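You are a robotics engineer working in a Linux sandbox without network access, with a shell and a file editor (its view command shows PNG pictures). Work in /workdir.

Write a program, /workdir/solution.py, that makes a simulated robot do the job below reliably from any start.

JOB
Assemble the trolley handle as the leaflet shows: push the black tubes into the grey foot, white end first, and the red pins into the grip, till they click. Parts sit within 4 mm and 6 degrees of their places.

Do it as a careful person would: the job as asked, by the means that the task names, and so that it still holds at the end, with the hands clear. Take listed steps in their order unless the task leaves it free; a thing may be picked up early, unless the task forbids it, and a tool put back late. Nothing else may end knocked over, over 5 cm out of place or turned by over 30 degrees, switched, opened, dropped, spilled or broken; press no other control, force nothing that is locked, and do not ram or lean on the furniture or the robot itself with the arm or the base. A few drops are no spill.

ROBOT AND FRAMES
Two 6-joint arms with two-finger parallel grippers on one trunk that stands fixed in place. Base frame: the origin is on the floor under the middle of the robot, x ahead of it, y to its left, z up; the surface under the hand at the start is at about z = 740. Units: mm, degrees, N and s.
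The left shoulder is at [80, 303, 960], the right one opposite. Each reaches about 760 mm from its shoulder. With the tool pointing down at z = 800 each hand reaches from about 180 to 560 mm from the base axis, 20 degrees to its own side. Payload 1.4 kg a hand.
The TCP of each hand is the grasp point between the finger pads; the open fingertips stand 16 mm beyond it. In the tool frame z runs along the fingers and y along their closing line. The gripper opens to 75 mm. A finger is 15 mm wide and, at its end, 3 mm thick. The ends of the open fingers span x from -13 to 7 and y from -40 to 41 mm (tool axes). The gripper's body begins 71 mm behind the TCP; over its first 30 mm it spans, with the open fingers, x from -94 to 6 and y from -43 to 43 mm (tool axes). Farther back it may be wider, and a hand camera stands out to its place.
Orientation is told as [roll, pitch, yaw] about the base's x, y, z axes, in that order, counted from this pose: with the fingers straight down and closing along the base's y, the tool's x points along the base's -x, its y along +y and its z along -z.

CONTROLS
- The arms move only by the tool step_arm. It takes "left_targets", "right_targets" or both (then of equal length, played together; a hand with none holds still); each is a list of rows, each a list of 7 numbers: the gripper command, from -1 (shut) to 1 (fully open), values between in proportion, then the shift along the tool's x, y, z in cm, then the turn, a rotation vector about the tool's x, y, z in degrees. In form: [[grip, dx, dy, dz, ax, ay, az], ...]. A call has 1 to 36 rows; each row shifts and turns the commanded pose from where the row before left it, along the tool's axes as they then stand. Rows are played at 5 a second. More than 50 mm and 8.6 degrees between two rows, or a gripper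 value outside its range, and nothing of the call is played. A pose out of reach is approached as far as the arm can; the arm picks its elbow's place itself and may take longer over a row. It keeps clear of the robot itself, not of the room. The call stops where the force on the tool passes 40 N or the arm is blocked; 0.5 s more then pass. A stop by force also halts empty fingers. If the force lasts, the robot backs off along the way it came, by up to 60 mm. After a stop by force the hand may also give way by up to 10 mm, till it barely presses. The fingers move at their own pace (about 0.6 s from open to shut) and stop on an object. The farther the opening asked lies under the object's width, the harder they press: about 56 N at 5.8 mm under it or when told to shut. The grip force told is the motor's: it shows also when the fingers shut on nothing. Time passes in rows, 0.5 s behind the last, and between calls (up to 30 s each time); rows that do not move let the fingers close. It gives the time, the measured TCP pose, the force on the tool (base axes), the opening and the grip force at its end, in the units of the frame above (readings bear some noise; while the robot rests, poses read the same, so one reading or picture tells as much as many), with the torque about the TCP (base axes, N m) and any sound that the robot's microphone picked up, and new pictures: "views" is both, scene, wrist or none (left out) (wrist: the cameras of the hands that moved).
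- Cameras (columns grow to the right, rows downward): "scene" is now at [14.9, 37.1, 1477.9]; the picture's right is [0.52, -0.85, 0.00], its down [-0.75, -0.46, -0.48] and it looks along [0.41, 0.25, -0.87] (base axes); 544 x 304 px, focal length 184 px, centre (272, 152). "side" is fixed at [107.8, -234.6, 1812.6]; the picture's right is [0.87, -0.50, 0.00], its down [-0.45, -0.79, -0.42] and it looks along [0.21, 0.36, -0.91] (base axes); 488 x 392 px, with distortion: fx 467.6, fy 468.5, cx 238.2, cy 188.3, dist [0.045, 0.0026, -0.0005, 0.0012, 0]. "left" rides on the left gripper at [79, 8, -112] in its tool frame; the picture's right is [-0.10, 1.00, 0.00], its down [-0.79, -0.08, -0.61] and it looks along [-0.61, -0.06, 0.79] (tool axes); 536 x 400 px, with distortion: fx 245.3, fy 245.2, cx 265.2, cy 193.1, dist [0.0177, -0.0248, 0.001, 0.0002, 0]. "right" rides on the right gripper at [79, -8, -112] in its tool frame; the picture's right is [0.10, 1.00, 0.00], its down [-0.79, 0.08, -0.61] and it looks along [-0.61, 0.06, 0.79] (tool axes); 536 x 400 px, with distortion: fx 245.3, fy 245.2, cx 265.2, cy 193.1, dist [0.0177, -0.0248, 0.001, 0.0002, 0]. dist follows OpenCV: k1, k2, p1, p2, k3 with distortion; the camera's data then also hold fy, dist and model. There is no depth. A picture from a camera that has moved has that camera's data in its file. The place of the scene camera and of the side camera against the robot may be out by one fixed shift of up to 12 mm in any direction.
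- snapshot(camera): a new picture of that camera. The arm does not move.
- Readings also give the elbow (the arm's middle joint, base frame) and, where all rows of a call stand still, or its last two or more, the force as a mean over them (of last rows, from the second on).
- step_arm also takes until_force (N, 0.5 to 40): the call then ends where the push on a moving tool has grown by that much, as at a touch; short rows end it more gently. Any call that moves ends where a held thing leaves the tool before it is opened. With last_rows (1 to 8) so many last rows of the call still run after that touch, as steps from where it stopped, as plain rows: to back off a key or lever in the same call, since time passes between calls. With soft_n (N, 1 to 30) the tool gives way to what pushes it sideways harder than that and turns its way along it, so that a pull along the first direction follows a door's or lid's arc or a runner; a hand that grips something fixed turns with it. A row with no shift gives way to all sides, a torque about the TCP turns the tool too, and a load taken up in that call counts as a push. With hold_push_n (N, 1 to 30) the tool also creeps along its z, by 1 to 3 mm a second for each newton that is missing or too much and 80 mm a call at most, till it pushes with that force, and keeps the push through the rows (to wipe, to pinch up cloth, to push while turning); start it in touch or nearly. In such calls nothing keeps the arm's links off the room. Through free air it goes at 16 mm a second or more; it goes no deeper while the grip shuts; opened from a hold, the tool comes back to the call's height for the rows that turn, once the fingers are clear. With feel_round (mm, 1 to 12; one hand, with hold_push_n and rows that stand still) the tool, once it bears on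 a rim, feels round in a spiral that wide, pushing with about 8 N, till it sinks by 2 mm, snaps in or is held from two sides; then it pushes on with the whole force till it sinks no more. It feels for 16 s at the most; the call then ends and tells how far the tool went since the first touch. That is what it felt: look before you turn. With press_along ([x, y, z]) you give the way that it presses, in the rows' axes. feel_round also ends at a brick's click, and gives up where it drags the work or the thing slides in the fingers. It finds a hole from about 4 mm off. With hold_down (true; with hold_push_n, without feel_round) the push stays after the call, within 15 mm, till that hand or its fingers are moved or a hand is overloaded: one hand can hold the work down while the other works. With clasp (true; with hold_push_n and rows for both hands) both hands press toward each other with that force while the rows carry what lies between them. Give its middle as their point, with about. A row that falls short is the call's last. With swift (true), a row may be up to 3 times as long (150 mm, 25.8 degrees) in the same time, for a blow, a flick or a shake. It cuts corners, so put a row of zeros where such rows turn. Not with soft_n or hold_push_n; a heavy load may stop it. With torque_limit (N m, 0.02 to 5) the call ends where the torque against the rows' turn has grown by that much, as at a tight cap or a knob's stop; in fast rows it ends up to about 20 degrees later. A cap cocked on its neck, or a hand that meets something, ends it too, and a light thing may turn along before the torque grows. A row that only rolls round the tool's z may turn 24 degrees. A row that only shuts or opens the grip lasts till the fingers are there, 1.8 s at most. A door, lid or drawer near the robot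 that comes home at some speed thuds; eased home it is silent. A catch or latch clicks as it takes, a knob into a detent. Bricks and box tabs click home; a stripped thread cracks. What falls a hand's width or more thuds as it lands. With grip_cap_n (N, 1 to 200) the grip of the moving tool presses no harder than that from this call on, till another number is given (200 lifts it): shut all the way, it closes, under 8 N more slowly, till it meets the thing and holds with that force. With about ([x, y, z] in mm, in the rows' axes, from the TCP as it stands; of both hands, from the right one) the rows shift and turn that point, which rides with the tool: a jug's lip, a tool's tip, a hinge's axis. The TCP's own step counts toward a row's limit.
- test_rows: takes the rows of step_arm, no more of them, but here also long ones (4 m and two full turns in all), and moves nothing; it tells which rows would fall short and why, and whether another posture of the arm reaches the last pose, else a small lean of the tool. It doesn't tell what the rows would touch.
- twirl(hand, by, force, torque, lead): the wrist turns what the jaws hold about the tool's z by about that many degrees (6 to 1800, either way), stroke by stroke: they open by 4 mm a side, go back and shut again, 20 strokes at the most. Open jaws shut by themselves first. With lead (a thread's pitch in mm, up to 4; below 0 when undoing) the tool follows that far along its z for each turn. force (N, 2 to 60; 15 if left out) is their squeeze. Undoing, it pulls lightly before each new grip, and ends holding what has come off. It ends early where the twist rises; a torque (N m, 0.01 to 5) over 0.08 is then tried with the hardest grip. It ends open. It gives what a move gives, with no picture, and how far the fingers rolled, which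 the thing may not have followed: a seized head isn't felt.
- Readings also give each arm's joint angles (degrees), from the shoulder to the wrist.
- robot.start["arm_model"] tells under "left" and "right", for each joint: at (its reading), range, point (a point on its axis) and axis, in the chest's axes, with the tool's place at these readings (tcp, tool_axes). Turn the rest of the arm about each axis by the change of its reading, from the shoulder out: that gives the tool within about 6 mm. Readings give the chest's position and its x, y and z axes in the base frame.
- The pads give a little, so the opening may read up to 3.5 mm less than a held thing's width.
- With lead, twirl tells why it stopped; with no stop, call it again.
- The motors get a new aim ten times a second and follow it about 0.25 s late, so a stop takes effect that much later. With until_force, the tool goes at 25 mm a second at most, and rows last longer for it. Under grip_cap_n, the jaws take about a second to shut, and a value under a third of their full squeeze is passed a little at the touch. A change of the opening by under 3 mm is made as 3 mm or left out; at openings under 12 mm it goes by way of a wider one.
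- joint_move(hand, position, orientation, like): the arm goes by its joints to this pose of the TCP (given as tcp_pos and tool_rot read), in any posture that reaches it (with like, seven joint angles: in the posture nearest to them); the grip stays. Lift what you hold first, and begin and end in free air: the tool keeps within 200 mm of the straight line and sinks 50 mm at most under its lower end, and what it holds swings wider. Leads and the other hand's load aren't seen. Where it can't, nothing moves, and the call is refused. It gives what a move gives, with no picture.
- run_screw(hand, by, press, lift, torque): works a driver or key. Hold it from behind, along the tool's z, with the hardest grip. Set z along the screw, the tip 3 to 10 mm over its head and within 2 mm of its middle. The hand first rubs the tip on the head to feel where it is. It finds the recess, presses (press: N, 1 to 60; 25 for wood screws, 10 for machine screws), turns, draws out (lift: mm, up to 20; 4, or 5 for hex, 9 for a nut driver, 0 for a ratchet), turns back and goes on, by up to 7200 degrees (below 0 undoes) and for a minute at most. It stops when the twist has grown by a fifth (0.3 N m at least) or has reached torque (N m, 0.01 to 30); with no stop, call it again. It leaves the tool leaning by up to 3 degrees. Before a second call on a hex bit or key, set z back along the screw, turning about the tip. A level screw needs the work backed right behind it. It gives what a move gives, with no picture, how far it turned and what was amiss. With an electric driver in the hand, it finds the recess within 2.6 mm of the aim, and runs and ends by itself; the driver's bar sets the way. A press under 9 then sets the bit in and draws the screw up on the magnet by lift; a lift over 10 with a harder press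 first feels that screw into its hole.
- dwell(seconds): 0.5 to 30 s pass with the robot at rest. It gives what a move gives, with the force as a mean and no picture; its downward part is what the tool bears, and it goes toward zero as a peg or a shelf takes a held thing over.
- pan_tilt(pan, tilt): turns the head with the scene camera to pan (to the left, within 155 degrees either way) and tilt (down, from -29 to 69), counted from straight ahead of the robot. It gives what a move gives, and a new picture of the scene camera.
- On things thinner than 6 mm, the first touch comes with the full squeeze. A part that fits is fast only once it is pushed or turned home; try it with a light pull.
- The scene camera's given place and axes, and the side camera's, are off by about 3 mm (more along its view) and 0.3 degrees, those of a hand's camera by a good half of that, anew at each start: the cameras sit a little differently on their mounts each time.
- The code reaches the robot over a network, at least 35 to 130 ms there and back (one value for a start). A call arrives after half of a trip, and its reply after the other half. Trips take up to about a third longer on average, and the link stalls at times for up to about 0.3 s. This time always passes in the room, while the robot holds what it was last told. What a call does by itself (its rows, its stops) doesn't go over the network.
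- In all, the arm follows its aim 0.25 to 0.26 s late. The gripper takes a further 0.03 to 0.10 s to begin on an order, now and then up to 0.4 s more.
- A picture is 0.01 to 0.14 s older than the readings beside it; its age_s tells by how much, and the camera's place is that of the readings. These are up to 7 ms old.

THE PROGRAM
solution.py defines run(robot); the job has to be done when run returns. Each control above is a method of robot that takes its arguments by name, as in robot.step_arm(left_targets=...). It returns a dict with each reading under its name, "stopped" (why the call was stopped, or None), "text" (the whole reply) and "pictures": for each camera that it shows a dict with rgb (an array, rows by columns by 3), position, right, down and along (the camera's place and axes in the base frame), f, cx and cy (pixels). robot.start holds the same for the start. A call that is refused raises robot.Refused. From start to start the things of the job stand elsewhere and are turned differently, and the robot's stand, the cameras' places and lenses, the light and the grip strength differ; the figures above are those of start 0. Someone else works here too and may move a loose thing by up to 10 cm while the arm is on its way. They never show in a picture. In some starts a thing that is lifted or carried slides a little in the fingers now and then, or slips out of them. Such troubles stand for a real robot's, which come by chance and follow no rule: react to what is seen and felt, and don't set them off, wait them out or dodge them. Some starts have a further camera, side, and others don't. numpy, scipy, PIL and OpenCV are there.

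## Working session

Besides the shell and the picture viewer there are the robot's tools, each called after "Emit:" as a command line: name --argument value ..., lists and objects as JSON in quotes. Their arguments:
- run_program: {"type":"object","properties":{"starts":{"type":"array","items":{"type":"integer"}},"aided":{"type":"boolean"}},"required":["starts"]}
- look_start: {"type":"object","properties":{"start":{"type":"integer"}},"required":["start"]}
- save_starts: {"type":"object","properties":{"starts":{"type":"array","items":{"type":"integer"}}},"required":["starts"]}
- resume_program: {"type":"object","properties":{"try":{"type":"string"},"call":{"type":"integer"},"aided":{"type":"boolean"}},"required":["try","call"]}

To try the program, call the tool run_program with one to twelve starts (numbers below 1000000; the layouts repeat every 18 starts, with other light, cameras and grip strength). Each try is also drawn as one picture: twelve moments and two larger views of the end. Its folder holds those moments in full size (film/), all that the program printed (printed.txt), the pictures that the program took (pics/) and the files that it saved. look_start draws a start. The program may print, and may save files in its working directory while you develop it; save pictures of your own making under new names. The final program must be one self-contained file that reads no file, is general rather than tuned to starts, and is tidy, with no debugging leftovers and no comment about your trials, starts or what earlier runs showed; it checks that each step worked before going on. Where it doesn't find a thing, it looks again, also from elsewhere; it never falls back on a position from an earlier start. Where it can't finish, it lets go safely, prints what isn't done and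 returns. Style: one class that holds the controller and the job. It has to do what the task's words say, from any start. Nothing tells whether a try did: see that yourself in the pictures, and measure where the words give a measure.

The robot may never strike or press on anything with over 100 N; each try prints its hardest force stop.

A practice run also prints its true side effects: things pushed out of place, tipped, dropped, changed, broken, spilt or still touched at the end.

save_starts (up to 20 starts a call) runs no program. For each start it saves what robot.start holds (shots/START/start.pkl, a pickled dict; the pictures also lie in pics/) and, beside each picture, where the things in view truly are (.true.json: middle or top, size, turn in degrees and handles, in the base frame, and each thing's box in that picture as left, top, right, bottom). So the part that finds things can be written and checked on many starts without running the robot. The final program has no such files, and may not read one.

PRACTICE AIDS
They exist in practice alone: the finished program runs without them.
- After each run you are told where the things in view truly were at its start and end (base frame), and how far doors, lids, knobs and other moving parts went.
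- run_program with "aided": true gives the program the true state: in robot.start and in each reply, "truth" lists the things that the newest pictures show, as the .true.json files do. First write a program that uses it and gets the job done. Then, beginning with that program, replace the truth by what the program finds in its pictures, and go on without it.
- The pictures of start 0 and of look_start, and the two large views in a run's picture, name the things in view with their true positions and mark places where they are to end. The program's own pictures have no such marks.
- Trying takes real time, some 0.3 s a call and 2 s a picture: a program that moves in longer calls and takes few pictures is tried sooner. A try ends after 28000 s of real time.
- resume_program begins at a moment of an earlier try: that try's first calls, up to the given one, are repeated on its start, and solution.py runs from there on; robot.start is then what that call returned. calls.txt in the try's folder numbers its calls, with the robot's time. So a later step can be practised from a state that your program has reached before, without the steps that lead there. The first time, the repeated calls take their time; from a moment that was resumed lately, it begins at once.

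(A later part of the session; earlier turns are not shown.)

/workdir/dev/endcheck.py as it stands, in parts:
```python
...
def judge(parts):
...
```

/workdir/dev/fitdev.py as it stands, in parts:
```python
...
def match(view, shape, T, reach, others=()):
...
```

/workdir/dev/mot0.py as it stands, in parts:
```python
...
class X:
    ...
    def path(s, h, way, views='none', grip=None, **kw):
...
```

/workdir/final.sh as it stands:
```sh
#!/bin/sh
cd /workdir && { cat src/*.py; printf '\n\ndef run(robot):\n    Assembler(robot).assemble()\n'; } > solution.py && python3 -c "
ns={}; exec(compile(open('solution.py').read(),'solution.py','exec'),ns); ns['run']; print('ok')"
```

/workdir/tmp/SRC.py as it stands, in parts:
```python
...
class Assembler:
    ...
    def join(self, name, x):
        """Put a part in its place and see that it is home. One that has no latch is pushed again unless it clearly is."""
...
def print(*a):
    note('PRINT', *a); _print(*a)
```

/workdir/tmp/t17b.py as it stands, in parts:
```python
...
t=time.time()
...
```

Emit:
run_program --starts '[236,237,238,239,240,241,242,243,244,245,246,247]' --aided false

```text
start 236: the program ran to its end; ended at 1300 s after 806 calls; force stops 0; side effects: none; picture: runs/051_start236/film.png
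truly, at the start (base frame, mm): handle foot middle [543.0, 220.0, 753.0], turned 22.0 degrees; guide bezel middle [651.0, 332.0, 753.0], turned 16.0 degrees; inner tube middle [343.0, -202.0, 747.0], turned 4.0 degrees; inner tube middle [511.0, -90.0, 747.0], turned -2.0 degrees; hand grip middle [594.0, -425.0, 753.0], turned 122.0 degrees; outer tube middle [320.0, 194.0, 749.0], turned -2.0 degrees; outer tube middle [409.0, 244.0, 749.0], turned 2.0 degrees; lock pin middle [571.0, -194.0, 748.0], turned -114.0 degrees; lock pin middle [452.0, -325.0, 748.0], turned 159.0 degrees; pin block middle [378.0, -415.0, 750.0], turned -90.0 degrees
truly, at the end (base frame, mm): handle foot middle [464.0, 258.0, 753.0], turned -4.0 degrees; guide bezel middle [447.0, 41.0, 753.0], turned -4.0 degrees; inner tube middle [389.0, 126.0, 753.0], turned -4.0 degrees; inner tube middle [518.0, 116.0, 753.0], turned -4.0 degrees; hand grip middle [442.0, -25.0, 753.0], turned -95.0 degrees; outer tube middle [390.0, 156.0, 753.0], turned -4.0 degrees; outer tube middle [520.0, 146.0, 753.0], turned -4.0 degrees; lock pin middle [509.0, -4.0, 760.0], turned -64.0 degrees; pin block middle [378.0, -415.0, 750.0], turned -90.0 degrees
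Trouble: the outer 1 is not where it was
DONE

start 237: the program ran to its end; ended at 1189 s after 704 calls; force stops 0; side effects: none; picture: runs/051_start237/film.png
truly, at the start (base frame, mm): handle foot middle [507.0, 272.0, 753.0], turned 3.0 degrees; guide bezel middle [515.0, 407.0, 753.0], turned -31.0 degrees; inner tube middle [300.0, -167.0, 747.0], turned 6.0 degrees; inner tube middle [480.0, -142.0, 747.0], turned -14.0 degrees; hand grip middle [687.0, -431.0, 753.0], turned 56.0 degrees; outer tube middle [280.0, 231.0, 749.0], turned -6.0 degrees; outer tube middle [344.0, 164.0, 749.0], turned -2.0 degrees; lock pin middle [481.0, -322.0, 748.0], turned -113.0 degrees; lock pin middle [613.0, -303.0, 748.0], turned 116.0 degrees; pin block middle [328.0, -365.0, 750.0], turned -90.0 degrees
truly, at the end (base frame, mm): handle foot middle [494.0, 243.0, 753.0], turned -4.0 degrees; guide bezel middle [477.0, 25.0, 753.0], turned -4.0 degrees; inner tube middle [548.0, 101.0, 753.0], turned -4.0 degrees; inner tube middle [418.0, 111.0, 753.0], turned -4.0 degrees; hand grip middle [473.0, -40.0, 753.0], turned -94.0 degrees; outer tube middle [550.0, 131.0, 753.0], turned -4.0 degrees; outer tube middle [421.0, 141.0, 753.0], turned -4.0 degrees; lock pin middle [410.0, -9.0, 759.0], turned -74.0 degrees; lock pin middle [539.0, -19.0, 760.0], turned -87.0 degrees; pin block middle [328.0, -365.0, 750.0], turned -90.0 degrees
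Trouble: stopped in row 6 (left hand): the held thing left the tool; the commanded pose is now the measured one
DONE

start 238: the program ran to its end; ended at 1324 s after 829 calls; force stops 0; side effects: none; picture: runs/051_start238/film.png
truly, at the start (base frame, mm): handle foot middle [569.0, 263.0, 753.0], turned 0.0 degrees; guide bezel middle [467.0, 373.0, 753.0], turned 35.0 degrees; inner tube middle [311.0, -28.0, 747.0], turned 2.0 degrees; inner tube middle [474.0, -84.0, 747.0], turned -3.0 degrees; hand grip middle [586.0, -345.0, 753.0], turned -2.0 degrees; outer tube middle [323.0, 251.0, 749.0], turned 6.0 degrees; outer tube middle [405.0, 179.0, 749.0], turned -8.0 degrees; lock pin middle [451.0, -367.0, 748.0], turned -13.0 degrees; lock pin middle [599.0, -72.0, 748.0], turned -10.0 degrees; pin block middle [378.0, -315.0, 750.0], turned -90.0 degrees
truly, at the end (base frame, mm): handle foot middle [443.0, 284.0, 753.0], turned 1.0 degrees; guide bezel middle [445.0, 65.0, 753.0], turned 1.0 degrees; inner tube middle [380.0, 147.0, 753.0], turned 1.0 degrees; inner tube middle [510.0, 148.0, 753.0], turned 1.0 degrees; hand grip middle [446.0, 2.0, 753.0], turned -90.0 degrees; outer tube middle [509.0, 178.0, 753.0], turned 1.0 degrees; outer tube middle [379.0, 177.0, 753.0], turned 1.0 degrees; lock pin middle [381.0, 27.0, 760.0], turned -33.0 degrees; lock pin middle [511.0, 27.0, 760.0], turned -102.0 degrees; pin block middle [378.0, -315.0, 750.0], turned -90.0 degrees
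DONE

start 239: the program ran to its end; ended at 1288 s after 810 calls; force stops 0; side effects: none; picture: runs/051_start239/film.png
truly, at the start (base frame, mm): handle foot middle [463.0, 338.0, 753.0], turned 18.0 degrees; guide bezel middle [390.0, 504.0, 753.0], turned 17.0 degrees; inner tube middle [242.0, -12.0, 747.0], turned 9.0 degrees; inner tube middle [359.0, -69.0, 747.0], turned 10.0 degrees; hand grip middle [443.0, -338.0, 753.0], turned 66.0 degrees; outer tube middle [242.0, 363.0, 749.0], turned 5.0 degrees; outer tube middle [324.0, 217.0, 749.0], turned -2.0 degrees; lock pin middle [476.0, -121.0, 748.0], turned 160.0 degrees; lock pin middle [377.0, 107.0, 748.0], turned -169.0 degrees; pin block middle [278.0, -265.0, 750.0], turned -90.0 degrees
truly, at the end (base frame, mm): handle foot middle [384.0, 326.0, 753.0], turned 2.0 degrees; guide bezel middle [393.0, 108.0, 753.0], turned 2.0 degrees; inner tube middle [325.0, 186.0, 753.0], turned 3.0 degrees; inner tube middle [455.0, 192.0, 753.0], turned 3.0 degrees; hand grip middle [397.0, 44.0, 753.0], turned -88.0 degrees; outer tube middle [323.0, 216.0, 753.0], turned 2.0 degrees; outer tube middle [453.0, 222.0, 753.0], turned 2.0 degrees; lock pin middle [331.0, 66.0, 759.0], turned -39.0 degrees; lock pin middle [460.0, 72.0, 759.0], turned -95.0 degrees; pin block middle [278.0, -265.0, 750.0], turned -90.0 degrees
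Trouble: the bezel is not home
DONE

start 240: the program ran to its end; ended at 1300 s after 754 calls; force stops 1, the hardest at 40 N; side effects: none; picture: runs/051_start240/film.png
truly, at the start (base frame, mm): handle foot middle [555.0, 182.0, 753.0], turned -3.0 degrees; guide bezel middle [596.0, 364.0, 753.0], turned -12.0 degrees; inner tube middle [344.0, -136.0, 747.0], turned 2.0 degrees; inner tube middle [403.0, -100.0, 747.0], turned -5.0 degrees; hand grip middle [533.0, -121.0, 753.0], turned 138.0 degrees; outer tube middle [331.0, 193.0, 749.0], turned -1.0 degrees; outer tube middle [387.0, 228.0, 749.0], turned 6.0 degrees; lock pin middle [481.0, -277.0, 748.0], turned -103.0 degrees; lock pin middle [341.0, -335.0, 748.0], turned 11.0 degrees; pin block middle [378.0, -415.0, 750.0], turned -90.0 degrees
truly, at the end (base frame, mm): handle foot middle [477.0, 223.0, 753.0], turned 0.0 degrees; guide bezel middle [477.0, 6.0, 753.0], turned 0.0 degrees; inner tube middle [412.0, 86.0, 753.0], turned 0.0 degrees; inner tube middle [542.0, 86.0, 753.0], turned 0.0 degrees; hand grip middle [477.0, -60.0, 753.0], turned -90.0 degrees; outer tube middle [412.0, 116.0, 753.0], turned 0.0 degrees; outer tube middle [542.0, 116.0, 753.0], turned 0.0 degrees; lock pin middle [542.0, -35.0, 759.0], turned -161.0 degrees; lock pin middle [412.0, -35.0, 759.0], turned 125.0 degrees; pin block middle [378.0, -415.0, 750.0], turned -90.0 degrees
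Trouble: stopped in row 8 (right hand): the force on the tool passed its limit at 40 N (the readings are from after the stop); the commanded pose is now the measured one
DONE

start 241: the program ran to its end; ended at 1276 s after 815 calls; force stops 0; side effects: none; picture: runs/051_start241/film.png
truly, at the start (base frame, mm): handle foot middle [381.0, 379.0, 753.0], turned 36.0 degrees; guide bezel middle [419.0, 513.0, 753.0], turned -26.0 degrees; inner tube middle [182.0, -19.0, 747.0], turned 10.0 degrees; inner tube middle [250.0, -33.0, 747.0], turned -3.0 degrees; hand grip middle [372.0, 79.0, 753.0], turned -71.0 degrees; outer tube middle [196.0, 387.0, 749.0], turned -1.0 degrees; outer tube middle [252.0, 335.0, 749.0], turned 4.0 degrees; lock pin middle [498.0, -97.0, 748.0], turned 102.0 degrees; lock pin middle [498.0, 63.0, 748.0], turned 4.0 degrees; pin block middle [228.0, -265.0, 750.0], turned -90.0 degrees; leaflet middle [679.0, 178.0, 873.0], turned -90.0 degrees
truly, at the end (base frame, mm): handle foot middle [391.0, 283.0, 753.0], turned 5.0 degrees; guide bezel middle [409.0, 67.0, 753.0], turned 5.0 degrees; inner tube middle [467.0, 151.0, 753.0], turned 5.0 degrees; inner tube middle [337.0, 141.0, 753.0], turned 5.0 degrees; hand grip middle [413.0, 0.0, 753.0], turned -86.0 degrees; outer tube middle [465.0, 182.0, 753.0], turned 5.0 degrees; outer tube middle [335.0, 171.0, 753.0], turned 5.0 degrees; lock pin middle [347.0, 21.0, 760.0], turned -32.0 degrees; lock pin middle [476.0, 31.0, 759.0], turned -56.0 degrees; pin block middle [228.0, -265.0, 750.0], turned -90.0 degrees
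DONE

start 242: the program ran to its end; ended at 1156 s after 690 calls; force stops 0; side effects: none; picture: runs/051_start242/film.png
truly, at the start (base frame, mm): handle foot middle [500.0, 203.0, 753.0], turned 32.0 degrees; guide bezel middle [606.0, 382.0, 753.0], turned 13.0 degrees; inner tube middle [290.0, -64.0, 747.0], turned 12.0 degrees; inner tube middle [382.0, -191.0, 747.0], turned 0.0 degrees; hand grip middle [502.0, -282.0, 753.0], turned 133.0 degrees; outer tube middle [278.0, 215.0, 749.0], turned -4.0 degrees; outer tube middle [361.0, 193.0, 749.0], turned 0.0 degrees; lock pin middle [271.0, -433.0, 748.0], turned -8.0 degrees; lock pin middle [502.0, -115.0, 748.0], turned -35.0 degrees; pin block middle [328.0, -365.0, 750.0], turned -90.0 degrees
truly, at the end (base frame, mm): handle foot middle [441.0, 275.0, 753.0], turned -8.0 degrees; guide bezel middle [410.0, 60.0, 753.0], turned -8.0 degrees; inner tube middle [357.0, 149.0, 753.0], turned -8.0 degrees; inner tube middle [486.0, 129.0, 753.0], turned -8.0 degrees; hand grip middle [401.0, -6.0, 753.0], turned -99.0 degrees; outer tube middle [361.0, 179.0, 753.0], turned -8.0 degrees; outer tube middle [490.0, 160.0, 753.0], turned -8.0 degrees; lock pin middle [340.0, 29.0, 759.0], turned -78.0 degrees; lock pin middle [469.0, 10.0, 759.0], turned -46.0 degrees; pin block middle [328.0, -365.0, 750.0], turned -90.0 degrees
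Trouble: stopped in row 4 (right hand): the held thing left the tool; the commanded pose is now the measured one
DONE

start 243: the program ran to its end; ended at 1341 s after 816 calls; force stops 0; side effects: none; picture: runs/051_start243/film.png
truly, at the start (base frame, mm): handle foot middle [593.0, 332.0, 753.0], turned 38.0 degrees; guide bezel middle [473.0, 443.0, 753.0], turned -1.0 degrees; inner tube middle [345.0, -126.0, 747.0], turned 3.0 degrees; inner tube middle [425.0, -87.0, 747.0], turned -10.0 degrees; hand grip middle [612.0, -419.0, 753.0], turned 121.0 degrees; outer tube middle [326.0, 248.0, 749.0], turned -7.0 degrees; outer tube middle [453.0, 272.0, 749.0], turned 7.0 degrees; lock pin middle [620.0, -133.0, 748.0], turned -75.0 degrees; lock pin middle [497.0, -97.0, 748.0], turned -121.0 degrees; pin block middle [378.0, -315.0, 750.0], turned -90.0 degrees
truly, at the end (base frame, mm): handle foot middle [459.0, 266.0, 753.0], turned -4.0 degrees; guide bezel middle [443.0, 49.0, 753.0], turned -4.0 degrees; inner tube middle [384.0, 134.0, 753.0], turned -4.0 degrees; inner tube middle [514.0, 124.0, 753.0], turned -4.0 degrees; hand grip middle [438.0, -17.0, 753.0], turned -94.0 degrees; outer tube middle [386.0, 164.0, 753.0], turned -4.0 degrees; outer tube middle [516.0, 154.0, 753.0], turned -4.0 degrees; lock pin middle [505.0, 4.0, 760.0], turned -85.0 degrees; lock pin middle [375.0, 13.0, 760.0], turned -85.0 degrees; pin block middle [378.0, -315.0, 750.0], turned -90.0 degrees
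Trouble: no way to stand the pin 1 in its hole
DONE

start 244: the program ran to its end; ended at 1458 s after 1268 calls; force stops 0; side effects: none; picture: runs/051_start244/film.png
truly, at the start (base frame, mm): handle foot middle [379.0, 319.0, 753.0], turned 10.0 degrees; guide bezel middle [391.0, 522.0, 753.0], turned 19.0 degrees; inner tube middle [304.0, 19.0, 747.0], turned -5.0 degrees; inner tube middle [176.0, -14.0, 747.0], turned 2.0 degrees; hand grip middle [437.0, -21.0, 753.0], turned 20.0 degrees; outer tube middle [183.0, 254.0, 749.0], turned -9.0 degrees; outer tube middle [255.0, 330.0, 749.0], turned 3.0 degrees; lock pin middle [459.0, -223.0, 748.0], turned -142.0 degrees; lock pin middle [233.0, -139.0, 748.0], turned -55.0 degrees; pin block middle [228.0, -265.0, 750.0], turned -90.0 degrees; leaflet middle [657.0, 147.0, 873.0], turned -79.0 degrees
truly, at the end (base frame, mm): handle foot middle [389.0, 330.0, 753.0], turned 0.0 degrees; guide bezel middle [390.0, 113.0, 753.0], turned 0.0 degrees; inner tube middle [455.0, 193.0, 753.0], turned 0.0 degrees; inner tube middle [325.0, 193.0, 753.0], turned 0.0 degrees; hand grip middle [390.0, 47.0, 753.0], turned -90.0 degrees; outer tube middle [455.0, 224.0, 753.0], turned 0.0 degrees; outer tube middle [325.0, 223.0, 753.0], turned 0.0 degrees; lock pin middle [325.0, 72.0, 760.0], turned -85.0 degrees; lock pin middle [455.0, 73.0, 759.0], turned 49.0 degrees; pin block middle [228.0, -265.0, 750.0], turned -90.0 degrees
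Trouble: stopped in row 6 (left hand): the held thing left the tool; the commanded pose is now the measured one
Trouble: stopped in row 4 (left hand): the held thing left the tool; the commanded pose is now the measured one
DONE

start 245: the program ran to its end; ended at 1368 s after 798 calls; force stops 0; side effects: none; picture: runs/051_start245/film.png
truly, at the start (base frame, mm): handle foot middle [480.0, 286.0, 753.0], turned -21.0 degrees; guide bezel middle [498.0, 415.0, 753.0], turned -8.0 degrees; inner tube middle [284.0, -107.0, 747.0], turned -2.0 degrees; inner tube middle [441.0, -185.0, 747.0], turned 5.0 degrees; hand grip middle [585.0, -374.0, 753.0], turned 165.0 degrees; outer tube middle [290.0, 286.0, 749.0], turned -3.0 degrees; outer tube middle [357.0, 157.0, 749.0], turned 3.0 degrees; lock pin middle [498.0, -172.0, 748.0], turned -130.0 degrees; lock pin middle [559.0, -87.0, 748.0], turned -68.0 degrees; pin block middle [328.0, -365.0, 750.0], turned -90.0 degrees
truly, at the end (base frame, mm): handle foot middle [460.0, 264.0, 753.0], turned -3.0 degrees; guide bezel middle [449.0, 46.0, 753.0], turned -3.0 degrees; inner tube middle [388.0, 130.0, 753.0], turned -3.0 degrees; inner tube middle [518.0, 123.0, 753.0], turned -3.0 degrees; hand grip middle [445.0, -19.0, 753.0], turned -93.0 degrees; outer tube middle [389.0, 160.0, 753.0], turned -3.0 degrees; outer tube middle [519.0, 154.0, 753.0], turned -3.0 degrees; lock pin middle [382.0, 10.0, 759.0], turned 64.0 degrees; lock pin middle [512.0, 3.0, 759.0], turned -51.0 degrees; pin block middle [328.0, -365.0, 750.0], turned -90.0 degrees
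Trouble: the outer 1 is not where it was
DONE

start 246: the program ran to its end; ended at 1246 s after 769 calls; force stops 0; side effects: none; picture: runs/051_start246/film.png
truly, at the start (base frame, mm): handle foot middle [475.0, 341.0, 753.0], turned -6.0 degrees; guide bezel middle [573.0, 470.0, 753.0], turned -15.0 degrees; inner tube middle [298.0, -54.0, 747.0], turned 5.0 degrees; inner tube middle [444.0, -158.0, 747.0], turned -3.0 degrees; hand grip middle [608.0, -330.0, 753.0], turned 163.0 degrees; outer tube middle [310.0, 319.0, 749.0], turned -1.0 degrees; outer tube middle [446.0, 169.0, 749.0], turned -29.0 degrees; lock pin middle [306.0, -382.0, 748.0], turned 142.0 degrees; lock pin middle [545.0, -159.0, 748.0], turned 100.0 degrees; pin block middle [328.0, -315.0, 750.0], turned -90.0 degrees; leaflet middle [689.0, 46.0, 873.0], turned -94.0 degrees
truly, at the end (base frame, mm): handle foot middle [461.0, 258.0, 753.0], turned -5.0 degrees; guide bezel middle [442.0, 41.0, 753.0], turned -5.0 degrees; inner tube middle [384.0, 126.0, 753.0], turned -5.0 degrees; inner tube middle [514.0, 115.0, 753.0], turned -5.0 degrees; hand grip middle [437.0, -24.0, 753.0], turned -95.0 degrees; outer tube middle [386.0, 156.0, 753.0], turned -5.0 degrees; outer tube middle [516.0, 145.0, 753.0], turned -5.0 degrees; lock pin middle [374.0, 7.0, 760.0], turned 101.0 degrees; lock pin middle [504.0, -5.0, 759.0], turned -63.0 degrees; pin block middle [328.0, -315.0, 750.0], turned -90.0 degrees
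DONE

start 247: the program ran to its end; ended at 1705 s after 1056 calls; force stops 1, the hardest at 40 N; side effects: none; picture: runs/051_start247/film.png
truly, at the start (base frame, mm): handle foot middle [510.0, 347.0, 753.0], turned 33.0 degrees; guide bezel middle [508.0, 532.0, 753.0], turned -24.0 degrees; inner tube middle [284.0, -31.0, 747.0], turned 3.0 degrees; inner tube middle [351.0, -61.0, 747.0], turned -9.0 degrees; hand grip middle [547.0, -85.0, 753.0], turned -79.0 degrees; outer tube middle [277.0, 335.0, 749.0], turned -1.0 degrees; outer tube middle [356.0, 329.0, 749.0], turned -15.0 degrees; lock pin middle [443.0, 8.0, 748.0], turned 64.0 degrees; lock pin middle [450.0, -252.0, 748.0], turned 175.0 degrees; pin block middle [328.0, -265.0, 750.0], turned -90.0 degrees
truly, at the end (base frame, mm): handle foot middle [418.0, 321.0, 753.0], turned 0.0 degrees; guide bezel middle [419.0, 102.0, 753.0], turned 0.0 degrees; inner tube middle [354.0, 182.0, 753.0], turned 0.0 degrees; inner tube middle [484.0, 184.0, 753.0], turned 0.0 degrees; hand grip middle [420.0, 37.0, 753.0], turned -89.0 degrees; outer tube middle [353.0, 213.0, 753.0], turned 0.0 degrees; outer tube middle [483.0, 214.0, 753.0], turned 0.0 degrees; lock pin middle [355.0, 62.0, 759.0], turned -131.0 degrees; lock pin middle [485.0, 64.0, 759.0], turned -50.0 degrees; pin block middle [328.0, -265.0, 750.0], turned -90.0 degrees
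Trouble: the bezel does not find its way in
Trouble: the bezel does not find its way in
Trouble: stopped in row 7 (right hand): the force on the tool passed its limit at 40 N (the readings are from after the stop); the commanded pose is now the measured one
DONE
```

```bash
cd /workdir && ./final.sh; cat dev/endcheck.py; head -c 900 tmp/e047.py; ls runs/051_start236; cat runs/051_start236/printed.txt
```

```text
ok
"""judge(parts): parts = list of (kind, x, y, z, yaw). Distances of each part from its place, relative to the foot."""
import numpy as np
NOM=dict(foot=[(0,0,753)],bezel=[(0,-218.1,753)],grip=[(0,-283.7,753)],outer=[(-65,-107.2,753),(65,-107.2,753)],inner=[(-65,-137.2,753),(65,-137.2,753)],pin=[(-65,-257.7,759),(65,-257.7,759)])
def judge(parts):
    f=next(p for p in parts if p[0]=='foot'); o=[p for p in parts if p[0] in('outer','bezel')]
    m=np.mean([p[1:3] for p in o],0)-f[1:3]; yaw=np.degrees(np.arctan2(m[0],-m[1]))
    c,s=np.cos(np.radians(yaw)),np.sin(np.radians(yaw)); out=[]; worst=0; wy=abs(f[4]-yaw)
    for k,x,y,z,w in parts:
        d=np.array([c*(x-f[1])+s*(y-f[2]),-s*(x-f[1])+c*(y-f[2]),z]); e=min((d-n for n in NOM[k]),key=np.linalg.norm)
        dy=0 if k=='pin' else abs((w+90*(k=='grip')-f[4]+(90 if k=='inner' else 180))%(180 if k=='inner' else 360)-(90 if k=='inner' else 180))
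        worst=max(worst,np.linalg.norm(e)); wy=max(wy,dy)
        if k!='foot': out.append(f'{k[:2]} {e[0]:+.0f},{e[1]:+.1f},{e[2]:+.0f}')
    return f"n{len(parts)} worst {worst:.1f} mm {wy:.0f} deg | "+' '.join(sorted(out))
import sys; sys.path.insert(0,'/workdir/dev')
from endcheck import *
K=['foot','bezel','inner','inner','grip','outer','outer','pin','pin']
D={
200:"462 266 753 -3;452 47 753 -3;391 131 753 -3;521 126 753 -2;450 -17 753 -93;392 162 753 -3;522 156 753 -3;516 5 759 0;386 11 760 0",
201:"480 227 753 -5;462 9 753 -5;404 96 753 -5;533 85 753 -5;456 -55 753 -95;536 114 753 -5;406 126 753 -5;393 -24 759 0;523 -35 760 0",
202:"420 278 753 6;442 59 753 6;369 135 753 6;499 147 753 6;449 -5 753 -84;366 165 753 6;495 177 753 6;381 14 759 0;511 27 759 0",
203:"462 222 753 1;464 3 753 1;529 86 753 0;399 84 753 0;465 -61 753 -89;528 116 753 1;398 114 753 1;530 -35 760 0;400 -36 760 0",
204:"483 209 753 0;481 -9 753 0;417 71 753 -1;547 71 753 0;481 -75 753 -90;417 102 753 0;547 101 753 0;546 -49 760 0;416 -49 760 0",
205:"421 322 753 -9;387 106 753 -9;464 177 753 -9;336 197 753 -9;377 43 753 -99;469 206 calls.txt
ck_0outer.pkl
ck_1outer.pkl
ck_2bezel.pkl
ck_3inner.pkl
ck_4inner.pkl
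ck_5grip.pkl
ck_6pin.pkl
ck_7pin.pkl
ck_end.pkl
ck_foot.pkl
ck_inspect.pkl
ck_survey.pkl
film
film.png
log.pkl
notes.txt
pics
printed.txt
solution.py
Trouble: the outer 1 is not where it was
DONE
```

View /workdir/runs/051_start236/film.png

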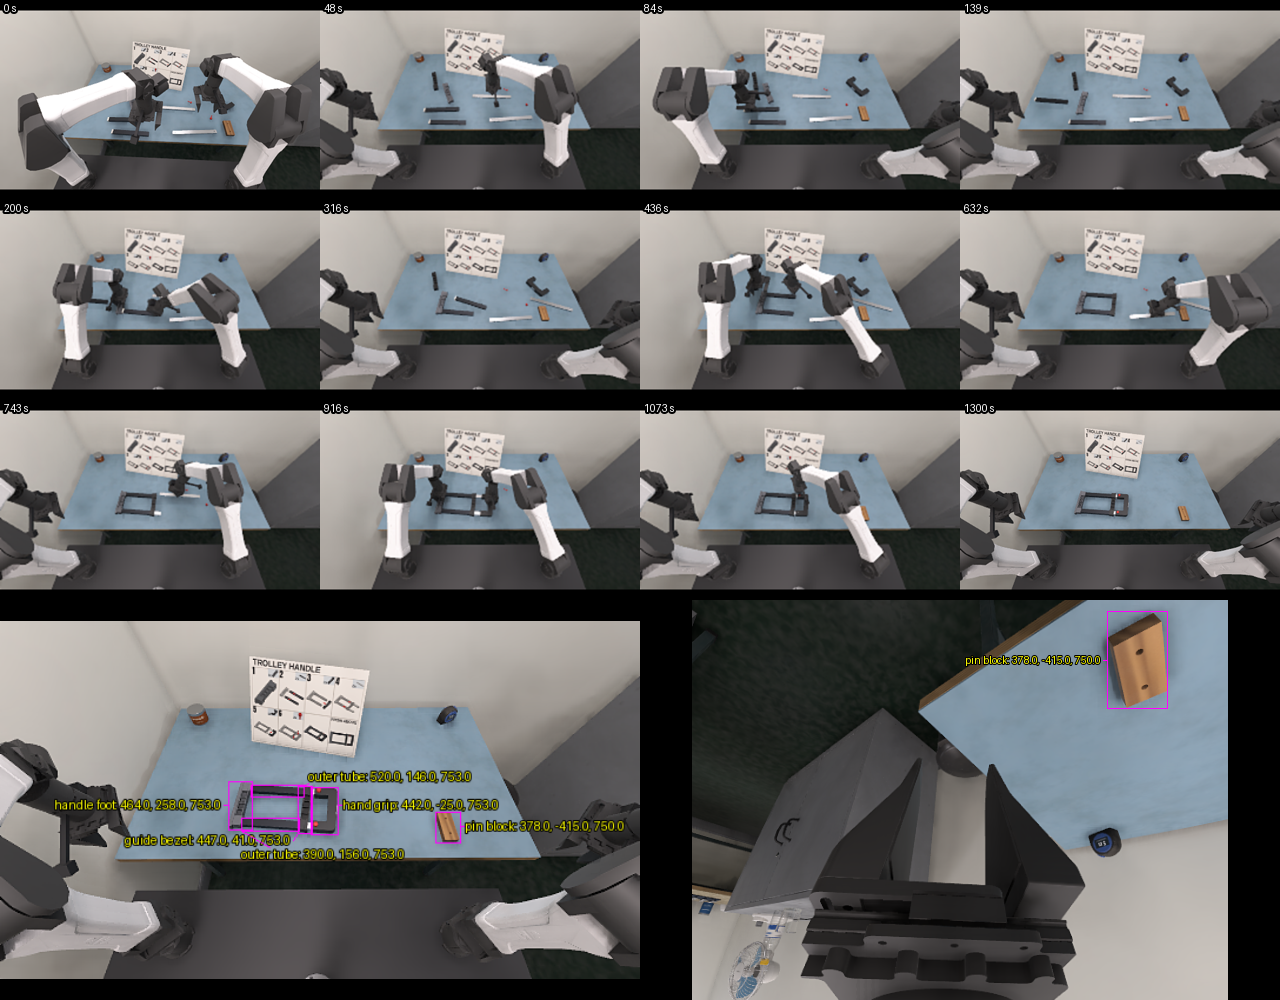

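```bash
cd /workdir && cat > tmp/e051.py <<'E'
import sys; sys.path.insert(0,'/workdir/dev')
from endcheck import *
K=['foot','bezel','inner','inner','grip','outer','outer','pin','pin']
D={
236:"464 258 753 -4;447 41 753 -4;389 126 753 -4;518 116 753 -4;442 -25 753 -95;390 156 753 -4;520 146 753 -4;509 -4 760 0",
237:"494 243 753 -4;477 25 753 -4;548 101 753 -4;418 111 753 -4;473 -40 753 -94;550 131 753 -4;421 141 753 -4;410 -9 759 0;539 -19 760 0",
238:"443 284 753 1;445 65 753 1;380 147 753 1;510 148 753 1;446 2 753 -90;509 178 753 1;379 177 753 1;381 27 760 0;511 27 760 0",
239:"384 326 753 2;393 108 753 2;325 186 753 3;455 192 753 3;397 44 753 -88;323 216 753 2;453 222 753 2;331 66 759 0;460 72 759 0",
240:"477 223 753 0;477 6 753 0;412 86 753 0;542 86 753 0;477 -60 753 -90;412 116 753 0;542 116 753 0;542 -35 759 0;412 -35 759 0",
241:"391 283 753 5;409 67 753 5;467 151 753 5;337 141 753 5;413 0 753 -86;465 182 753 5;335 171 753 5;347 21 760 0;476 31 759 0",
242:"441 275 753 -8;410 60 753 -8;357 149 753 -8;486 129 753 -8;401 -6 753 -99;361 179 753 -8;490 160 753 -8;340 29 759 0;469 10 759 0",
243:"459 266 753 -4;443 49 753 -4;384 134 753 -4;514 124 753 -4;438 -17 753 -94;386 164 753 -4;516 154 753 -4;505 4 760 0;375 13 760 0",
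244:"389 330 753 0;390 113 753 0;455 193 753 0;325 193 753 0;390 47 753 -90;455 224 753 0;325 223 753 0;325 72 760 0;455 73 759 0",
245:"460 264 753 -3;449 46 753 -3;388 130 753 -3;518 123 753 -3;445 -19 753 -93;389 160 753 -3;519 154 753 -3;382 10 759 0;512 3 759 0",
246:"461 258 753 -5;442 41 753 -5;384 126 753 -5;514 115 753 -5;437 -24 753 -95;386 156 753 -5;516 145 753 -5;374 7 760 0;504 -5 759 0",
247:"418 321 753 0;419 102 753 0;354 182 753 0;484 184 753 0;420 37 753 -89;353 213 753 0;483 214 753 0;355 62 759 0;485 64 759 0"}
for s,d in D.items(): print(s,judge([(k,*map(float,p.split())) for k,p in zip(K,d.split(';'))]))
E
python3 tmp/e051.py | cut -c1-150; grep -c SNAP runs/051_start*/notes.txt | tr '\n' ' '; grep "review pin\|SNAP" runs/051_start236/notes.txt; awk '/join bezel/{f=1} /CK 2bezel/{f=0} f' runs/051_start247/notes.txt | cut -c1-130 | head -110
```

```text
236 n8 worst 1.5 mm 1 deg | be +1,+0.4,+0 gr +1,-0.2,+0 in +0,+0.0,+0 in +1,-0.4,+0 ou -0,+0.1,+0 ou -1,-0.5,+0 pi +1,+0.2,+1
237 n9 worst 1.3 mm 1 deg | be +0,-0.6,+0 gr +1,-0.1,+0 in -0,-0.1,+0 in -0,-0.4,+0 ou +0,-0.2,+0 ou -0,-0.1,+0 pi +0,+0.0,+1 pi +1,-0.1,+0
238 n9 worst 1.7 mm 1 deg | be -0,-0.9,+0 gr +0,+1.7,+0 in +1,+0.6,+0 in +1,+0.8,+0 ou +0,+0.6,+0 ou +0,+0.8,+0 pi +1,+0.1,+1 pi +1,+1.3,+1
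239 n9 worst 2.4 mm 1 deg | be +0,-0.1,+0 gr +2,+1.4,+0 in +1,+0.5,+0 in +1,-0.4,+0 ou -0,+0.6,+0 ou -0,-0.3,+0 pi +1,+0.9,+0 pi +2,-0.0,+0
240 n9 worst 1.1 mm 0 deg | be +0,+1.1,+0 gr +0,+0.7,+0 in +0,+0.2,+0 in +0,+0.2,+0 ou +0,+0.2,+0 ou +0,+0.2,+0 pi +0,-0.3,+0 pi +0,-0.3,+0
241 n9 worst 1.7 mm 1 deg | be -0,+1.4,+0 gr -2,-0.1,+0 in -0,-0.7,+0 in -1,+0.2,+0 ou +0,+0.4,+0 ou -0,+0.3,+0 pi -1,+0.3,+1 pi -1,-0.5,+0
242 n9 worst 1.0 mm 1 deg | be +0,+0.9,+0 gr +1,-0.1,+0 in +0,+0.4,+0 in +1,-0.8,+0 ou +0,+0.5,+0 ou -0,+0.7,+0 pi +0,-0.3,+0 pi +1,-0.5,+0
243 n9 worst 1.3 mm 0 deg | be +0,+0.5,+0 gr +0,-0.1,+0 in +0,-0.3,+0 in -0,+0.0,+0 ou +0,-0.3,+0 ou -0,+0.1,+0 pi +0,-0.2,+1 pi -0,-0.8,+1
244 n9 worst 1.3 mm 0 deg | be -1,+1.1,+0 gr -1,+0.7,+0 in +0,+0.6,+0 in +0,-0.3,+0 ou +0,+0.6,+0 ou +0,+0.7,+0 pi -1,+0.2,+0 pi -1,+0.2,+1
245 n9 worst 0.8 mm 0 deg | be +1,-0.2,+0 gr +0,+0.3,+0 in +0,-0.4,+0 in +0,-0.5,+0 ou -0,+0.5,+0 ou -0,-0.4,+0 pi +1,-0.1,+0 pi +1,-0.2,+0
246 n9 worst 1.6 mm 0 deg | be +1,+0.3,+0 gr +1,+0.7,+0 in +0,-1.2,+0 in +1,-0.5,+0 ou -0,-0.4,+0 ou -1,-1.1,+0 pi +1,-0.1,+1 pi +1,-0.4,+0
247 n9 worst 1.8 mm 1 deg | be +0,-0.9,+0 gr +1,-0.3,+0 in +1,+0.0,+0 in +1,-1.7,+0 ou -0,+0.1,+0 ou -0,-0.6,+0 pi +1,+0.5,+0 pi +1,-1.2,+0
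runs/051_start236/notes.txt:4 runs/051_start237/notes.txt:4 runs/051_start238/notes.txt:4 runs/051_start239/notes.txt:4 runs/051_start240/notes.txt:3 runs/051_start241/notes.txt:4 runs/051_start242/notes.txt:4 runs/051_start243/notes.txt:4 runs/051_start244/notes.txt:4 runs/051_start245/notes.txt:4 runs/051_start246/notes.txt:4 runs/051_start247/notes.txt:3 press [145] 18.0 skew [ 0. -7.] stroke 2.0 tips [ 0.3  1.5 -0.4] SNAP
press [306] 23.0 skew [-2.1 -4.7] stroke 4.3 tips [-0.5  3.4 -1.4] SNAP
press [678] 18.0 skew [ 0.9 -1.3] stroke 5.4 tips [1.5 3.  0.4] SNAP
press [762] 18.0 skew [0.6 0.8] stroke 5.5 tips [-0.4  4.3  0.6] SNAP
review pin 1 -0.8
review pin 2 -0.3
[238 414s] join bezel 0
[238 414s] put_aside pin 2
[238 414s] shift_part right pin 2
[240 418s] grasp right pin 2
[254 449s] release right
[258 454s] fetch bezel
[258 454s] shift_part left bezel
[260 459s] grasp left bezel
[275 484s] release left
[281 495s] grasp right bezel
[293 514s] grasp left foot
[302 529s] engage bezel 0
shove 16 0 [323] off [ 0.1 17.5  0.6] rot [-0.3 -0.   0. ] FR [-0.9, -3.1, 1.7] FL [-0.8, -0.1, 16.9] w 35.4 25.2
shove 11 0.3 [324] off [-0.8 14.8  0.9] rot [-0.6  0.1 -0.2] FR [-1.0, -2.9, 2.2] FL [-1.3, 0.4, 18.4] w 35.4 25.2
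shove 5 0.8 [325] off [-0.9 14.2  1.4] rot [-2.   0.3  0.1] FR [0.0, -0.8, 0.4] FL [1.0, 1.1, 18.4] w 35.4 25.2
shove 25 0 [327] off [-0.5 23.8  1.7] rot [-0.2  0.1  0.1] FR [2.2, 2.7, -0.9] FL [-0.7, 1.1, 18.1] w 35.4 25.2
shove 16 0 [335] off [ 1.  18.2 -0.1] rot [-0.  -0.1  0.1] FR [-2.0, -2.5, 1.4] FL [1.7, 1.6, 18.7] w 35.4 25.2
shove 11 0.3 [336] off [ 1.3 18.1 -0.4] rot [-1.1  0.1  0.1] FR [0.3, -0.8, 1.3] FL [1.4, 0.4, 18.8] w 35.4 25.2
shove 25 0 [338] off [ 0.5 24.4  1.7] rot [-0.2 -0.1 -0.2] FR [1.8, 2.3, -0.8] FL [0.2, 1.1, 18.9] w 35.4 25.2
shove 16 0 [345] off [ 1.4 18.1  0.1] rot [ 0.  -0.1  0.1] FR [-0.6, -4.2, 0.0] FL [1.2, 1.9, 19.4] w 35.4 25.2
shove 11 0.3 [346] off [ 1.5 18.1  0.6] rot [-1.5  0.2  0.1] FR [0.3, -0.8, 1.5] FL [0.7, 0.4, 19.5] w 35.4 25.2
shove 25 0 [348] off [-0.1 24.2  1.9] rot [-0.1  0.2 -0.2] FR [0.7, 2.5, -1.5] FL [-0.7, 1.2, 19.5] w 35.4 25.2
shove 16 0 [365] off [ 3.  18.2  0.2] rot [-0.3 -0.   0. ] FR [-1.9, -2.8, 0.1] FL [0.2, 0.9, 18.2] w 35.4 25.2
shove 11 0.3 [366] off [ 2.7 18.2  0.4] rot [-1.3  0.   0. ] FR [-0.9, -3.3, 0.1] FL [0.1, 1.5, 17.5] w 35.4 25.2
shove 25 0 [368] off [ 0.8 24.3  1.5] rot [-0.1 -0.   0.2] FR [1.1, 3.1, -1.1] FL [1.3, 0.2, 19.7] w 35.4 25.2
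shove 16 0 [372] off [ 0.3 18.3  0. ] rot [-0.4  0.  -0.1] FR [-2.2, -3.6, -0.3] FL [-1.8, 1.2, 18.8] w 35.4 25.2
shove 11 0.3 [373] off [-0.  18.1 -0.2] rot [-1.4 -0.1  0. ] FR [-1.7, -3.6, 2.2] FL [-1.5, 0.8, 17.6] w 35.4 25.2
shove 25 0 [375] off [ 0.3 24.   1.7] rot [-0.1 -0.2  0.1] FR [2.2, 1.6, -0.6] FL [-0.2, -0.2, 19.3] w 35.4 25.2
shove 16 0 [381] off [ 1.  17.9  0.2] rot [-0.2  0.1 -0.1] FR [-1.9, -4.3, 0.4] FL [0.8, 1.2, 19.4] w 35.4 25.2
shove 11 0.3 [382] off [ 1.3 18.   0.4] rot [-1.1  0.1  0. ] FR [0.3, -2.0, 0.8] FL [-0.7, 0.8, 17.8] w 35.4 25.2
shove 25 0 [384] off [ 1.9 24.8  1.4] rot [-0.2 -0.  -0.1] FR [2.0, 1.6, -1.7] FL [-2.0, 0.5, 19.4] w 35.4 25.2
shove 16 0 [405] off [ 2.5 18.7  0.2] rot [-0.1  0.1 -0.1] FR [-2.0, -3.6, 0.9] FL [-0.2, 0.6, 18.7] w 35.4 25.2
shove 11 0.3 [406] off [ 2.8 18.8  0.5] rot [-1.2  0.2 -0.1] FR [-1.4, -2.6, 1.4] FL [1.3, 0.6, 19.1] w 35.4 25.2
shove 25 0 [408] off [-0.2 24.1  1.2] rot [-0.1 -0.1  0.2] FR [2.1, 2.7, -1.3] FL [1.6, 0.8, 19.1] w 35.4 25.2
shove 16 0 [415] off [-0.5 18.2  0.2] rot [-0.1 -0.1 -0. ] FR [-2.2, -2.9, 0.9] FL [0.1, -0.2, 18.5] w 35.4 25.2
shove 11 0.3 [416] off [-0.2 18.   0.3] rot [-1.4  0.1 -0. ] FR [1.0, -0.5, 2.0] FL [-1.6, 0.6, 17.3] w 35.4 25.2
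shove 25 0 [418] off [ 1.2 24.2  1.4] rot [ 0.3 -0.2  0.1] FR [1.7, 2.4, -0.7] FL [0.8, 0.6, 18.2] w 35.4 25.2
shove 16 0 [426] off [ 2.4 17.7 -0.2] rot [-0.2  0.1  0. ] FR [-1.8, -3.8, 1.1] FL [-0.3, 0.6, 18.3] w 35.4 25.2
shove 11 0.3 [427] off [ 2.6 18.  -0.1] rot [-1.2  0.1  0. ] FR [-1.8, -4.1, 1.5] FL [-2.5, 0.9, 17.7] w 35.4 25.2
shove 25 0 [429] off [ 0.4 24.3  1.3] rot [ 0.2 -0.1  0.2] FR [2.4, 2.6, -0.4] FL [-2.8, 0.2, 18.2] w 35.4 25.2
shove 16 0 [453] off [ 0.2 18.5  0.1] rot [-0.1 -0.1 -0.3] FR [-2.4, -3.6, 0.7] FL [1.1, 1.3, 18.6] w 35.4 25.2
shove 11 0.3 [454] off [ 0.3 18.   0.4] rot [-1.2 -0.1 -0.1] FR [-0.1, -2.9, 1.7] FL [-0.1, 0.1, 17.7] w 35.4 25.2
shove 25 0 [456] off [ 0.1 25.2  1.6] rot [-0.  -0.1  0.2] FR [1.7, 2.6, -0.6] FL [0.0, 1.8, 19.7] w 35.4 25.2
PRINT Trouble: the bezel does not find its way in
   at Trouble attempt:2103 > fit_next:2125 > join:2071 > enter:2030 > engage:1923
[456 747s] recover
[461 754s] release right
[465 760s] release left
[468 765s] search
[468 765s] join bezel 0
[468 765s] fetch bezel
[470 768s] grasp right bezel
[483 784s] grasp left foot
[492 800s] engage bezel 0
shove 16 0 [509] off [ 1.1 19.5  0. ] rot [-0.5  0.  -0.4] FR [-2.4, -4.0, 1.1] FL [-0.5, -0.2, 18.7] w 35.4 25.2
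shove 11 0.3 [510] off [ 1.3 19.2  0.1] rot [-1.6  0.1 -0.2] FR [-3.0, -5.9, 1.0] FL [-1.4, 0.5, 17.8] w 35.4 25.2
shove 25 0 [512] off [-0.6 24.6  1.4] rot [-0.2  0.2  0.1] FR [2.0, 2.7, -1.1] FL [-2.1, -0.3, 18.5] w 35.4 25.2
shove 16 0 [520] off [ 0.5 18.  -0.1] rot [-0.4  0.1  0. ] FR [-1.4, -3.1, 1.5] FL [0.0, 0.6, 18.7] w 35.4 25.2
shove 11 0.3 [521] off [ 0.4 18.7 -0.2] rot [-1.7  0.3 -0.2] FR [-2.2, -5.9, 1.6] FL [1.3, 1.5, 19.6] w 35.4 25.2
shove 25 0 [523] off [ 0.  22.4  1.1] rot [ 0.2 -0.2  0.2] FR [0.8, 2.2, -0.7] FL [-2.4, 0.0, 18.3] w 35.4 25.2
shove 16 0 [537] off [ 1.1 17.8  0.3] rot [ 0.3  0.1 -0.2] FR [-1.8, -2.6, 0.5] FL [1.7, -0.6, 18.3] w 35.4 25.2
shove 11 0.3 [538] off [ 1.5 18.   0.1] rot [-1.3 -0.  -0.2] FR [-2.2, -3.4, 2.5] FL [1.6, 0.1, 18.1] w 35.4 25.2
shove 25 0 [540] off [ 0.9 23.9  0.9] rot [-0.1  0.   0.1] FR [2.4, 1.9, -1.3] FL [1.4, -0.3, 18.0] w 35.4 25.2
shove 16 0 [554] off [ 2.4 18.7  0. ] rot [-0.3 -0.   0. ] FR [-1.7, -2.6, 1.8] FL [-1.5, 0.2, 17.6] w 35.4 25.2
shove 11 0.3 [555] off [ 2.4 18.2 -0.3] rot [-1.5  0.2 -0.2] FR [-2.1, -4.0, 1.8] FL [-0.7, 0.2, 17.4] w 35.4 25.2
shove 25 0 [557] off [ 0.5 23.   1.2] rot [ 0.2 -0.2  0.1] FR [1.6, 2.2, -0.3] FL [-1.6, -0.2, 19.0] w 35.4 25.2
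shove 16 0 [569] off [-0.1 18.   0.1] rot [ 0.  0. -0.] FR [-1.7, -2.7, 0.8] FL [-2.0, 0.0, 17.1] w 35.4 25.2
shove 11 0.3 [570] off [-0.2 18.4 -0.1] rot [-1.2  0.  -0.2] FR [-0.2, -1.9, 1.9] FL [-0.3, 0.3, 17.2] w 35.4 25.2
shove 25 0 [572] off [ 0.5 22.9  1.1] rot [ 0.1 -0.1  0.4] FR [1.4, 2.8, -0.2] FL [-2.6, -0.4, 18.5] w 35.4 25.2
shove 16 0 [578] off [ 0.4 18.1 -0.1] rot [-0.1 -0.1 -0.1] FR [-1.4, -2.8, 1.0] FL [-1.8, 0.0, 18.1] w 35.4 25.2
shove 11 0.3 [579] off [ 0.6 17.9  0.2] rot [-1.1 -0.  -0.1] FR [0.2, -1.4, 2.4] FL [-1.2, 0.5, 17.2] w 35.4 25.2
shove 25 0 [581] off [ 0.5 23.6  0.3] rot [ 0.1 -0.1  0.2] FR [2.5, 2.3, -0.4] FL [-0.7, -0.2, 18.3] w 35.4 25.2
shove 16 0 [589] off [ 2.7 17.9 -0.3] rot [-0.2  0.  -0.1] FR [-1.6, -2.6, -0.9] FL [0.6, -0.2, 18.3] w 35.4 25.2
shove 11 0.3 [590] off [ 3.2 17.4 -0.1] rot [-1.3  0.  -0.1] FR [0.6, -0.9, 1.7] FL [0.1, 0.0, 18.3] w 35.4 25.2
shove 25 0 [592] off [ 0.8 24.6  0.8] rot [ 0.   0.1 -0.3] FR [2.5, 2.7, -1.5] FL [-0.1, -0.1, 19.4] w 35.4 25.2
shove 16 0 [596] off [-0.2 18.  -0.3] rot [-0.3 -0.  -0.2] FR [-0.6, -3.1, -0.6] FL [-0.1, -0.1, 18.2] w 35.4 25.2
shove 11 0.3 [597] off [-0.5 17.8 -0.5] rot [-1.1  0.1 -0.2] FR [-2.6, -3.9, 2.0] FL [0.3, 0.5, 18.5] w 35.4 25.2
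shove 25 0 [599] off [ 0.9 24.   0.9] rot [ 0.2 -0.  -0. ] FR [1.3, 3.3, -0.9] FL [-1.6, -0.2, 18.0] w 35.4 25.2
shove 16 0 [616] off [ 3.4 18.4  0.2] rot [ 0.2 -0.  -0.3] FR [-1.3, -3.8, 0.7] FL [0.5, 0.4, 17.7] w 35.4 25.2
shove 11 0.3 [617] off [ 3.1 18.1  0.1] rot [-1.4  0.1 -0.1] FR [0.7, -2.5, 2.5] FL [-0.8, -0.4, 18.1] w 35.4 25.2
shove 25 0 [619] off [ 0.4 23.3  1.4] rot [ 0.2 -0.1  0.2] FR [2.9, 2.4, -0.7] FL [-1.4, -1.0, 19.4] w 35.4 25.2
shove 16 0 [629] off [ 0.8 18.1 -0.1] rot [-0.1 -0.1 -0.1] FR [-0.6, -3.3, 0.3] FL [-0.6, -0.5, 18.8] w 35.4 25.2
shove 11 0.3 [630] off [ 0.2 18.5 -0.3] rot [-1.4  0.2 -0.2] FR [-3.1, -4.7, 1.5] FL [0.5, 0.5, 21.0] w 35.4 25.2
shove 25 0 [632] off [-0.2 23.2  0.9] rot [-0.2 -0.1  0.1] FR [1.4, 2.8, -1.2] FL [-0.7, 0.4, 18.9] w 35.4 25.2
PRINT Trouble: the bezel does not find its way in
   at Trouble attempt:2103 > fit_next:2125 > join:2071 > enter:2030 > engage:1923
[632 1001s] recover
[637 1008s] release right
[641 1013s] release left
[644 1018s] search
[644 1018s] join bezel 0
[644 1018s] fetch bezel
[646 1022s] grasp right bezel
[658 1037s] grasp left foot
[667 1052s] engage bezel 0
shove 16 0 [672] off [ 0.4 16.4  0.5] rot [-0.3 -0.3  0.2] FR [-1.9, -3.0, 1.1] FL [-2.2, 1.5, 17.8] w 35.4 25.2
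shove 11 0.3 [673] off [-1.  11.5  0.3] rot [-0.4 -0.1  0. ] FR [-1.5, -2.4, 1.2] FL [-4.6, 0.8, 18.7] w 35.4 25.2
shove 5 0.8 [674] off [0.2 0.7 0.1] rot [ 0.4 -0.   0.3] FR [-3.2, -2.7, 0.5] FL [2.3, 0.5, 18.8] w 35.4 25.2
[675 1066s] slide bezel 0 2
[675 1066s] push_home bezel 0
shove -1 4 [676] off [-1.  -1.4  0.7] rot [-0.6  0.1 -0.1] FR [-4.8, -3.9, 0.9] FL [-2.3, 1.0, 18.6] w 35.4 25.2
shove -3 7 [677] off [-0.3 -0.8  0.9] rot [-0.7  0.  -0.1] FR [0.7, 0.6, 2.3] FL [-1.9, 1.3, 18.8] w 35.4 25.2
[677 1072s] release right
[680 1076s] release left
review bezel 2.2
[1042 1681s] join bezel 0
review bezel 0.8
[1045 1685s] join grip 0
review grip 0.6
[1048 1690s] join pin 1 65.0
```

```bash
cd /workdir && cat > tmp/eng.py <<'E'
import glob,re,sys,numpy as np,collections
num=lambda s:[float(v) for v in s.split()]
data=collections.defaultdict(list)
for f in sorted(glob.glob('runs/04[2-9]*/notes.txt')+glob.glob('runs/05*/notes.txt')):
    cur=None
    for l in open(f):
        m=re.match(r'\[\d+ \d+s\] (\w+) ?(\w+)?',l)
        if m:
            if cur: cur['ok']=m[1] in('slide',); data[cur['k']].append(cur); cur=None
            if m[1]=='engage': cur=dict(k=m[2],run=f[5:17],tries=[])
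        m=re.match(r'shove (\d+) ([\d.]+) \[\d+\] off \[(.*?)\] rot \[(.*?)\]',l)
        if m and cur is not None:
            if m[2]=='0.3': cur['tries'].append(dict(goal=int(m[1]),off=num(m[3]),rot=num(m[4]),first=last))
            last=num(m[3])
for k,v in data.items(): print(k,len(v),sorted(collections.Counter(len(c['tries']) for c in v).items()))
k=sys.argv[1]
for c in data[k]:
    if len(c['tries'])>1: print(c['run'],c['ok'],' '.join(f"({t['first'][0]:.1f}>{t['off'][0]:.1f},{t['off'][1]:.0f})" for t in c['tries']))
print('first-try hits',np.sort([c['tries'][0]['first'][0] for c in data[k] if len(c['tries'])==1]))
E
python3 tmp/eng.py bezel | cut -c1-260
```

```text
outer 97 [(1, 92), (2, 4), (5, 1)]
bezel 49 [(1, 42), (2, 1), (5, 4), (10, 2)]
inner 93 [(1, 93)]
grip 46 [(1, 42), (5, 3), (6, 1)]
pin 92 [(1, 72), (2, 11), (3, 5), (4, 1), (6, 1), (7, 1), (10, 1)]
043_start180 True (-0.8>-0.5,16) (1.8>1.2,19) (1.0>1.2,19) (2.4>1.5,19) (-0.8>-1.8,14)
043_start183 True (1.1>0.8,19) (0.6>0.6,18) (0.8>0.9,18) (3.2>3.2,18) (-0.5>-1.5,11)
043_start189 True (0.6>0.8,20) (0.2>-1.3,13)
050_start231 True (0.7>-0.7,17) (0.4>0.1,20) (-0.3>-0.1,17) (3.0>4.0,18) (-1.2>-2.0,14)
050_start234 True (3.2>2.4,19) (1.7>0.5,18) (0.8>-0.6,14) (2.0>2.0,17) (-0.2>-0.9,11)
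051_start247 False (0.1>-0.8,15) (1.0>1.3,18) (1.4>1.5,18) (3.0>2.7,18) (0.3>-0.0,18) (1.0>1.3,18) (2.5>2.8,19) (-0.5>-0.2,18) (2.4>2.6,18) (0.2>0.3,18)
051_start247 False (1.1>1.3,19) (0.5>0.4,19) (1.1>1.5,18) (2.4>2.4,18) (-0.1>-0.2,18) (0.4>0.6,18) (2.7>3.2,17) (-0.2>-0.5,18) (3.4>3.1,18) (0.8>0.2,18)
first-try hits [-0.4 -0.4 -0.4 -0.2 -0.2 -0.1 -0.1 -0.1 -0.1 -0.  -0.   0.1  0.1  0.1
  0.2  0.3  0.3  0.3  0.3  0.4  0.4  0.4  0.4  0.4  0.4  0.5  0.6  0.6
  0.7  0.7  0.8  0.9  0.9  0.9  0.9  1.   1.   1.1  1.1  1.1  1.2  1.7]
```

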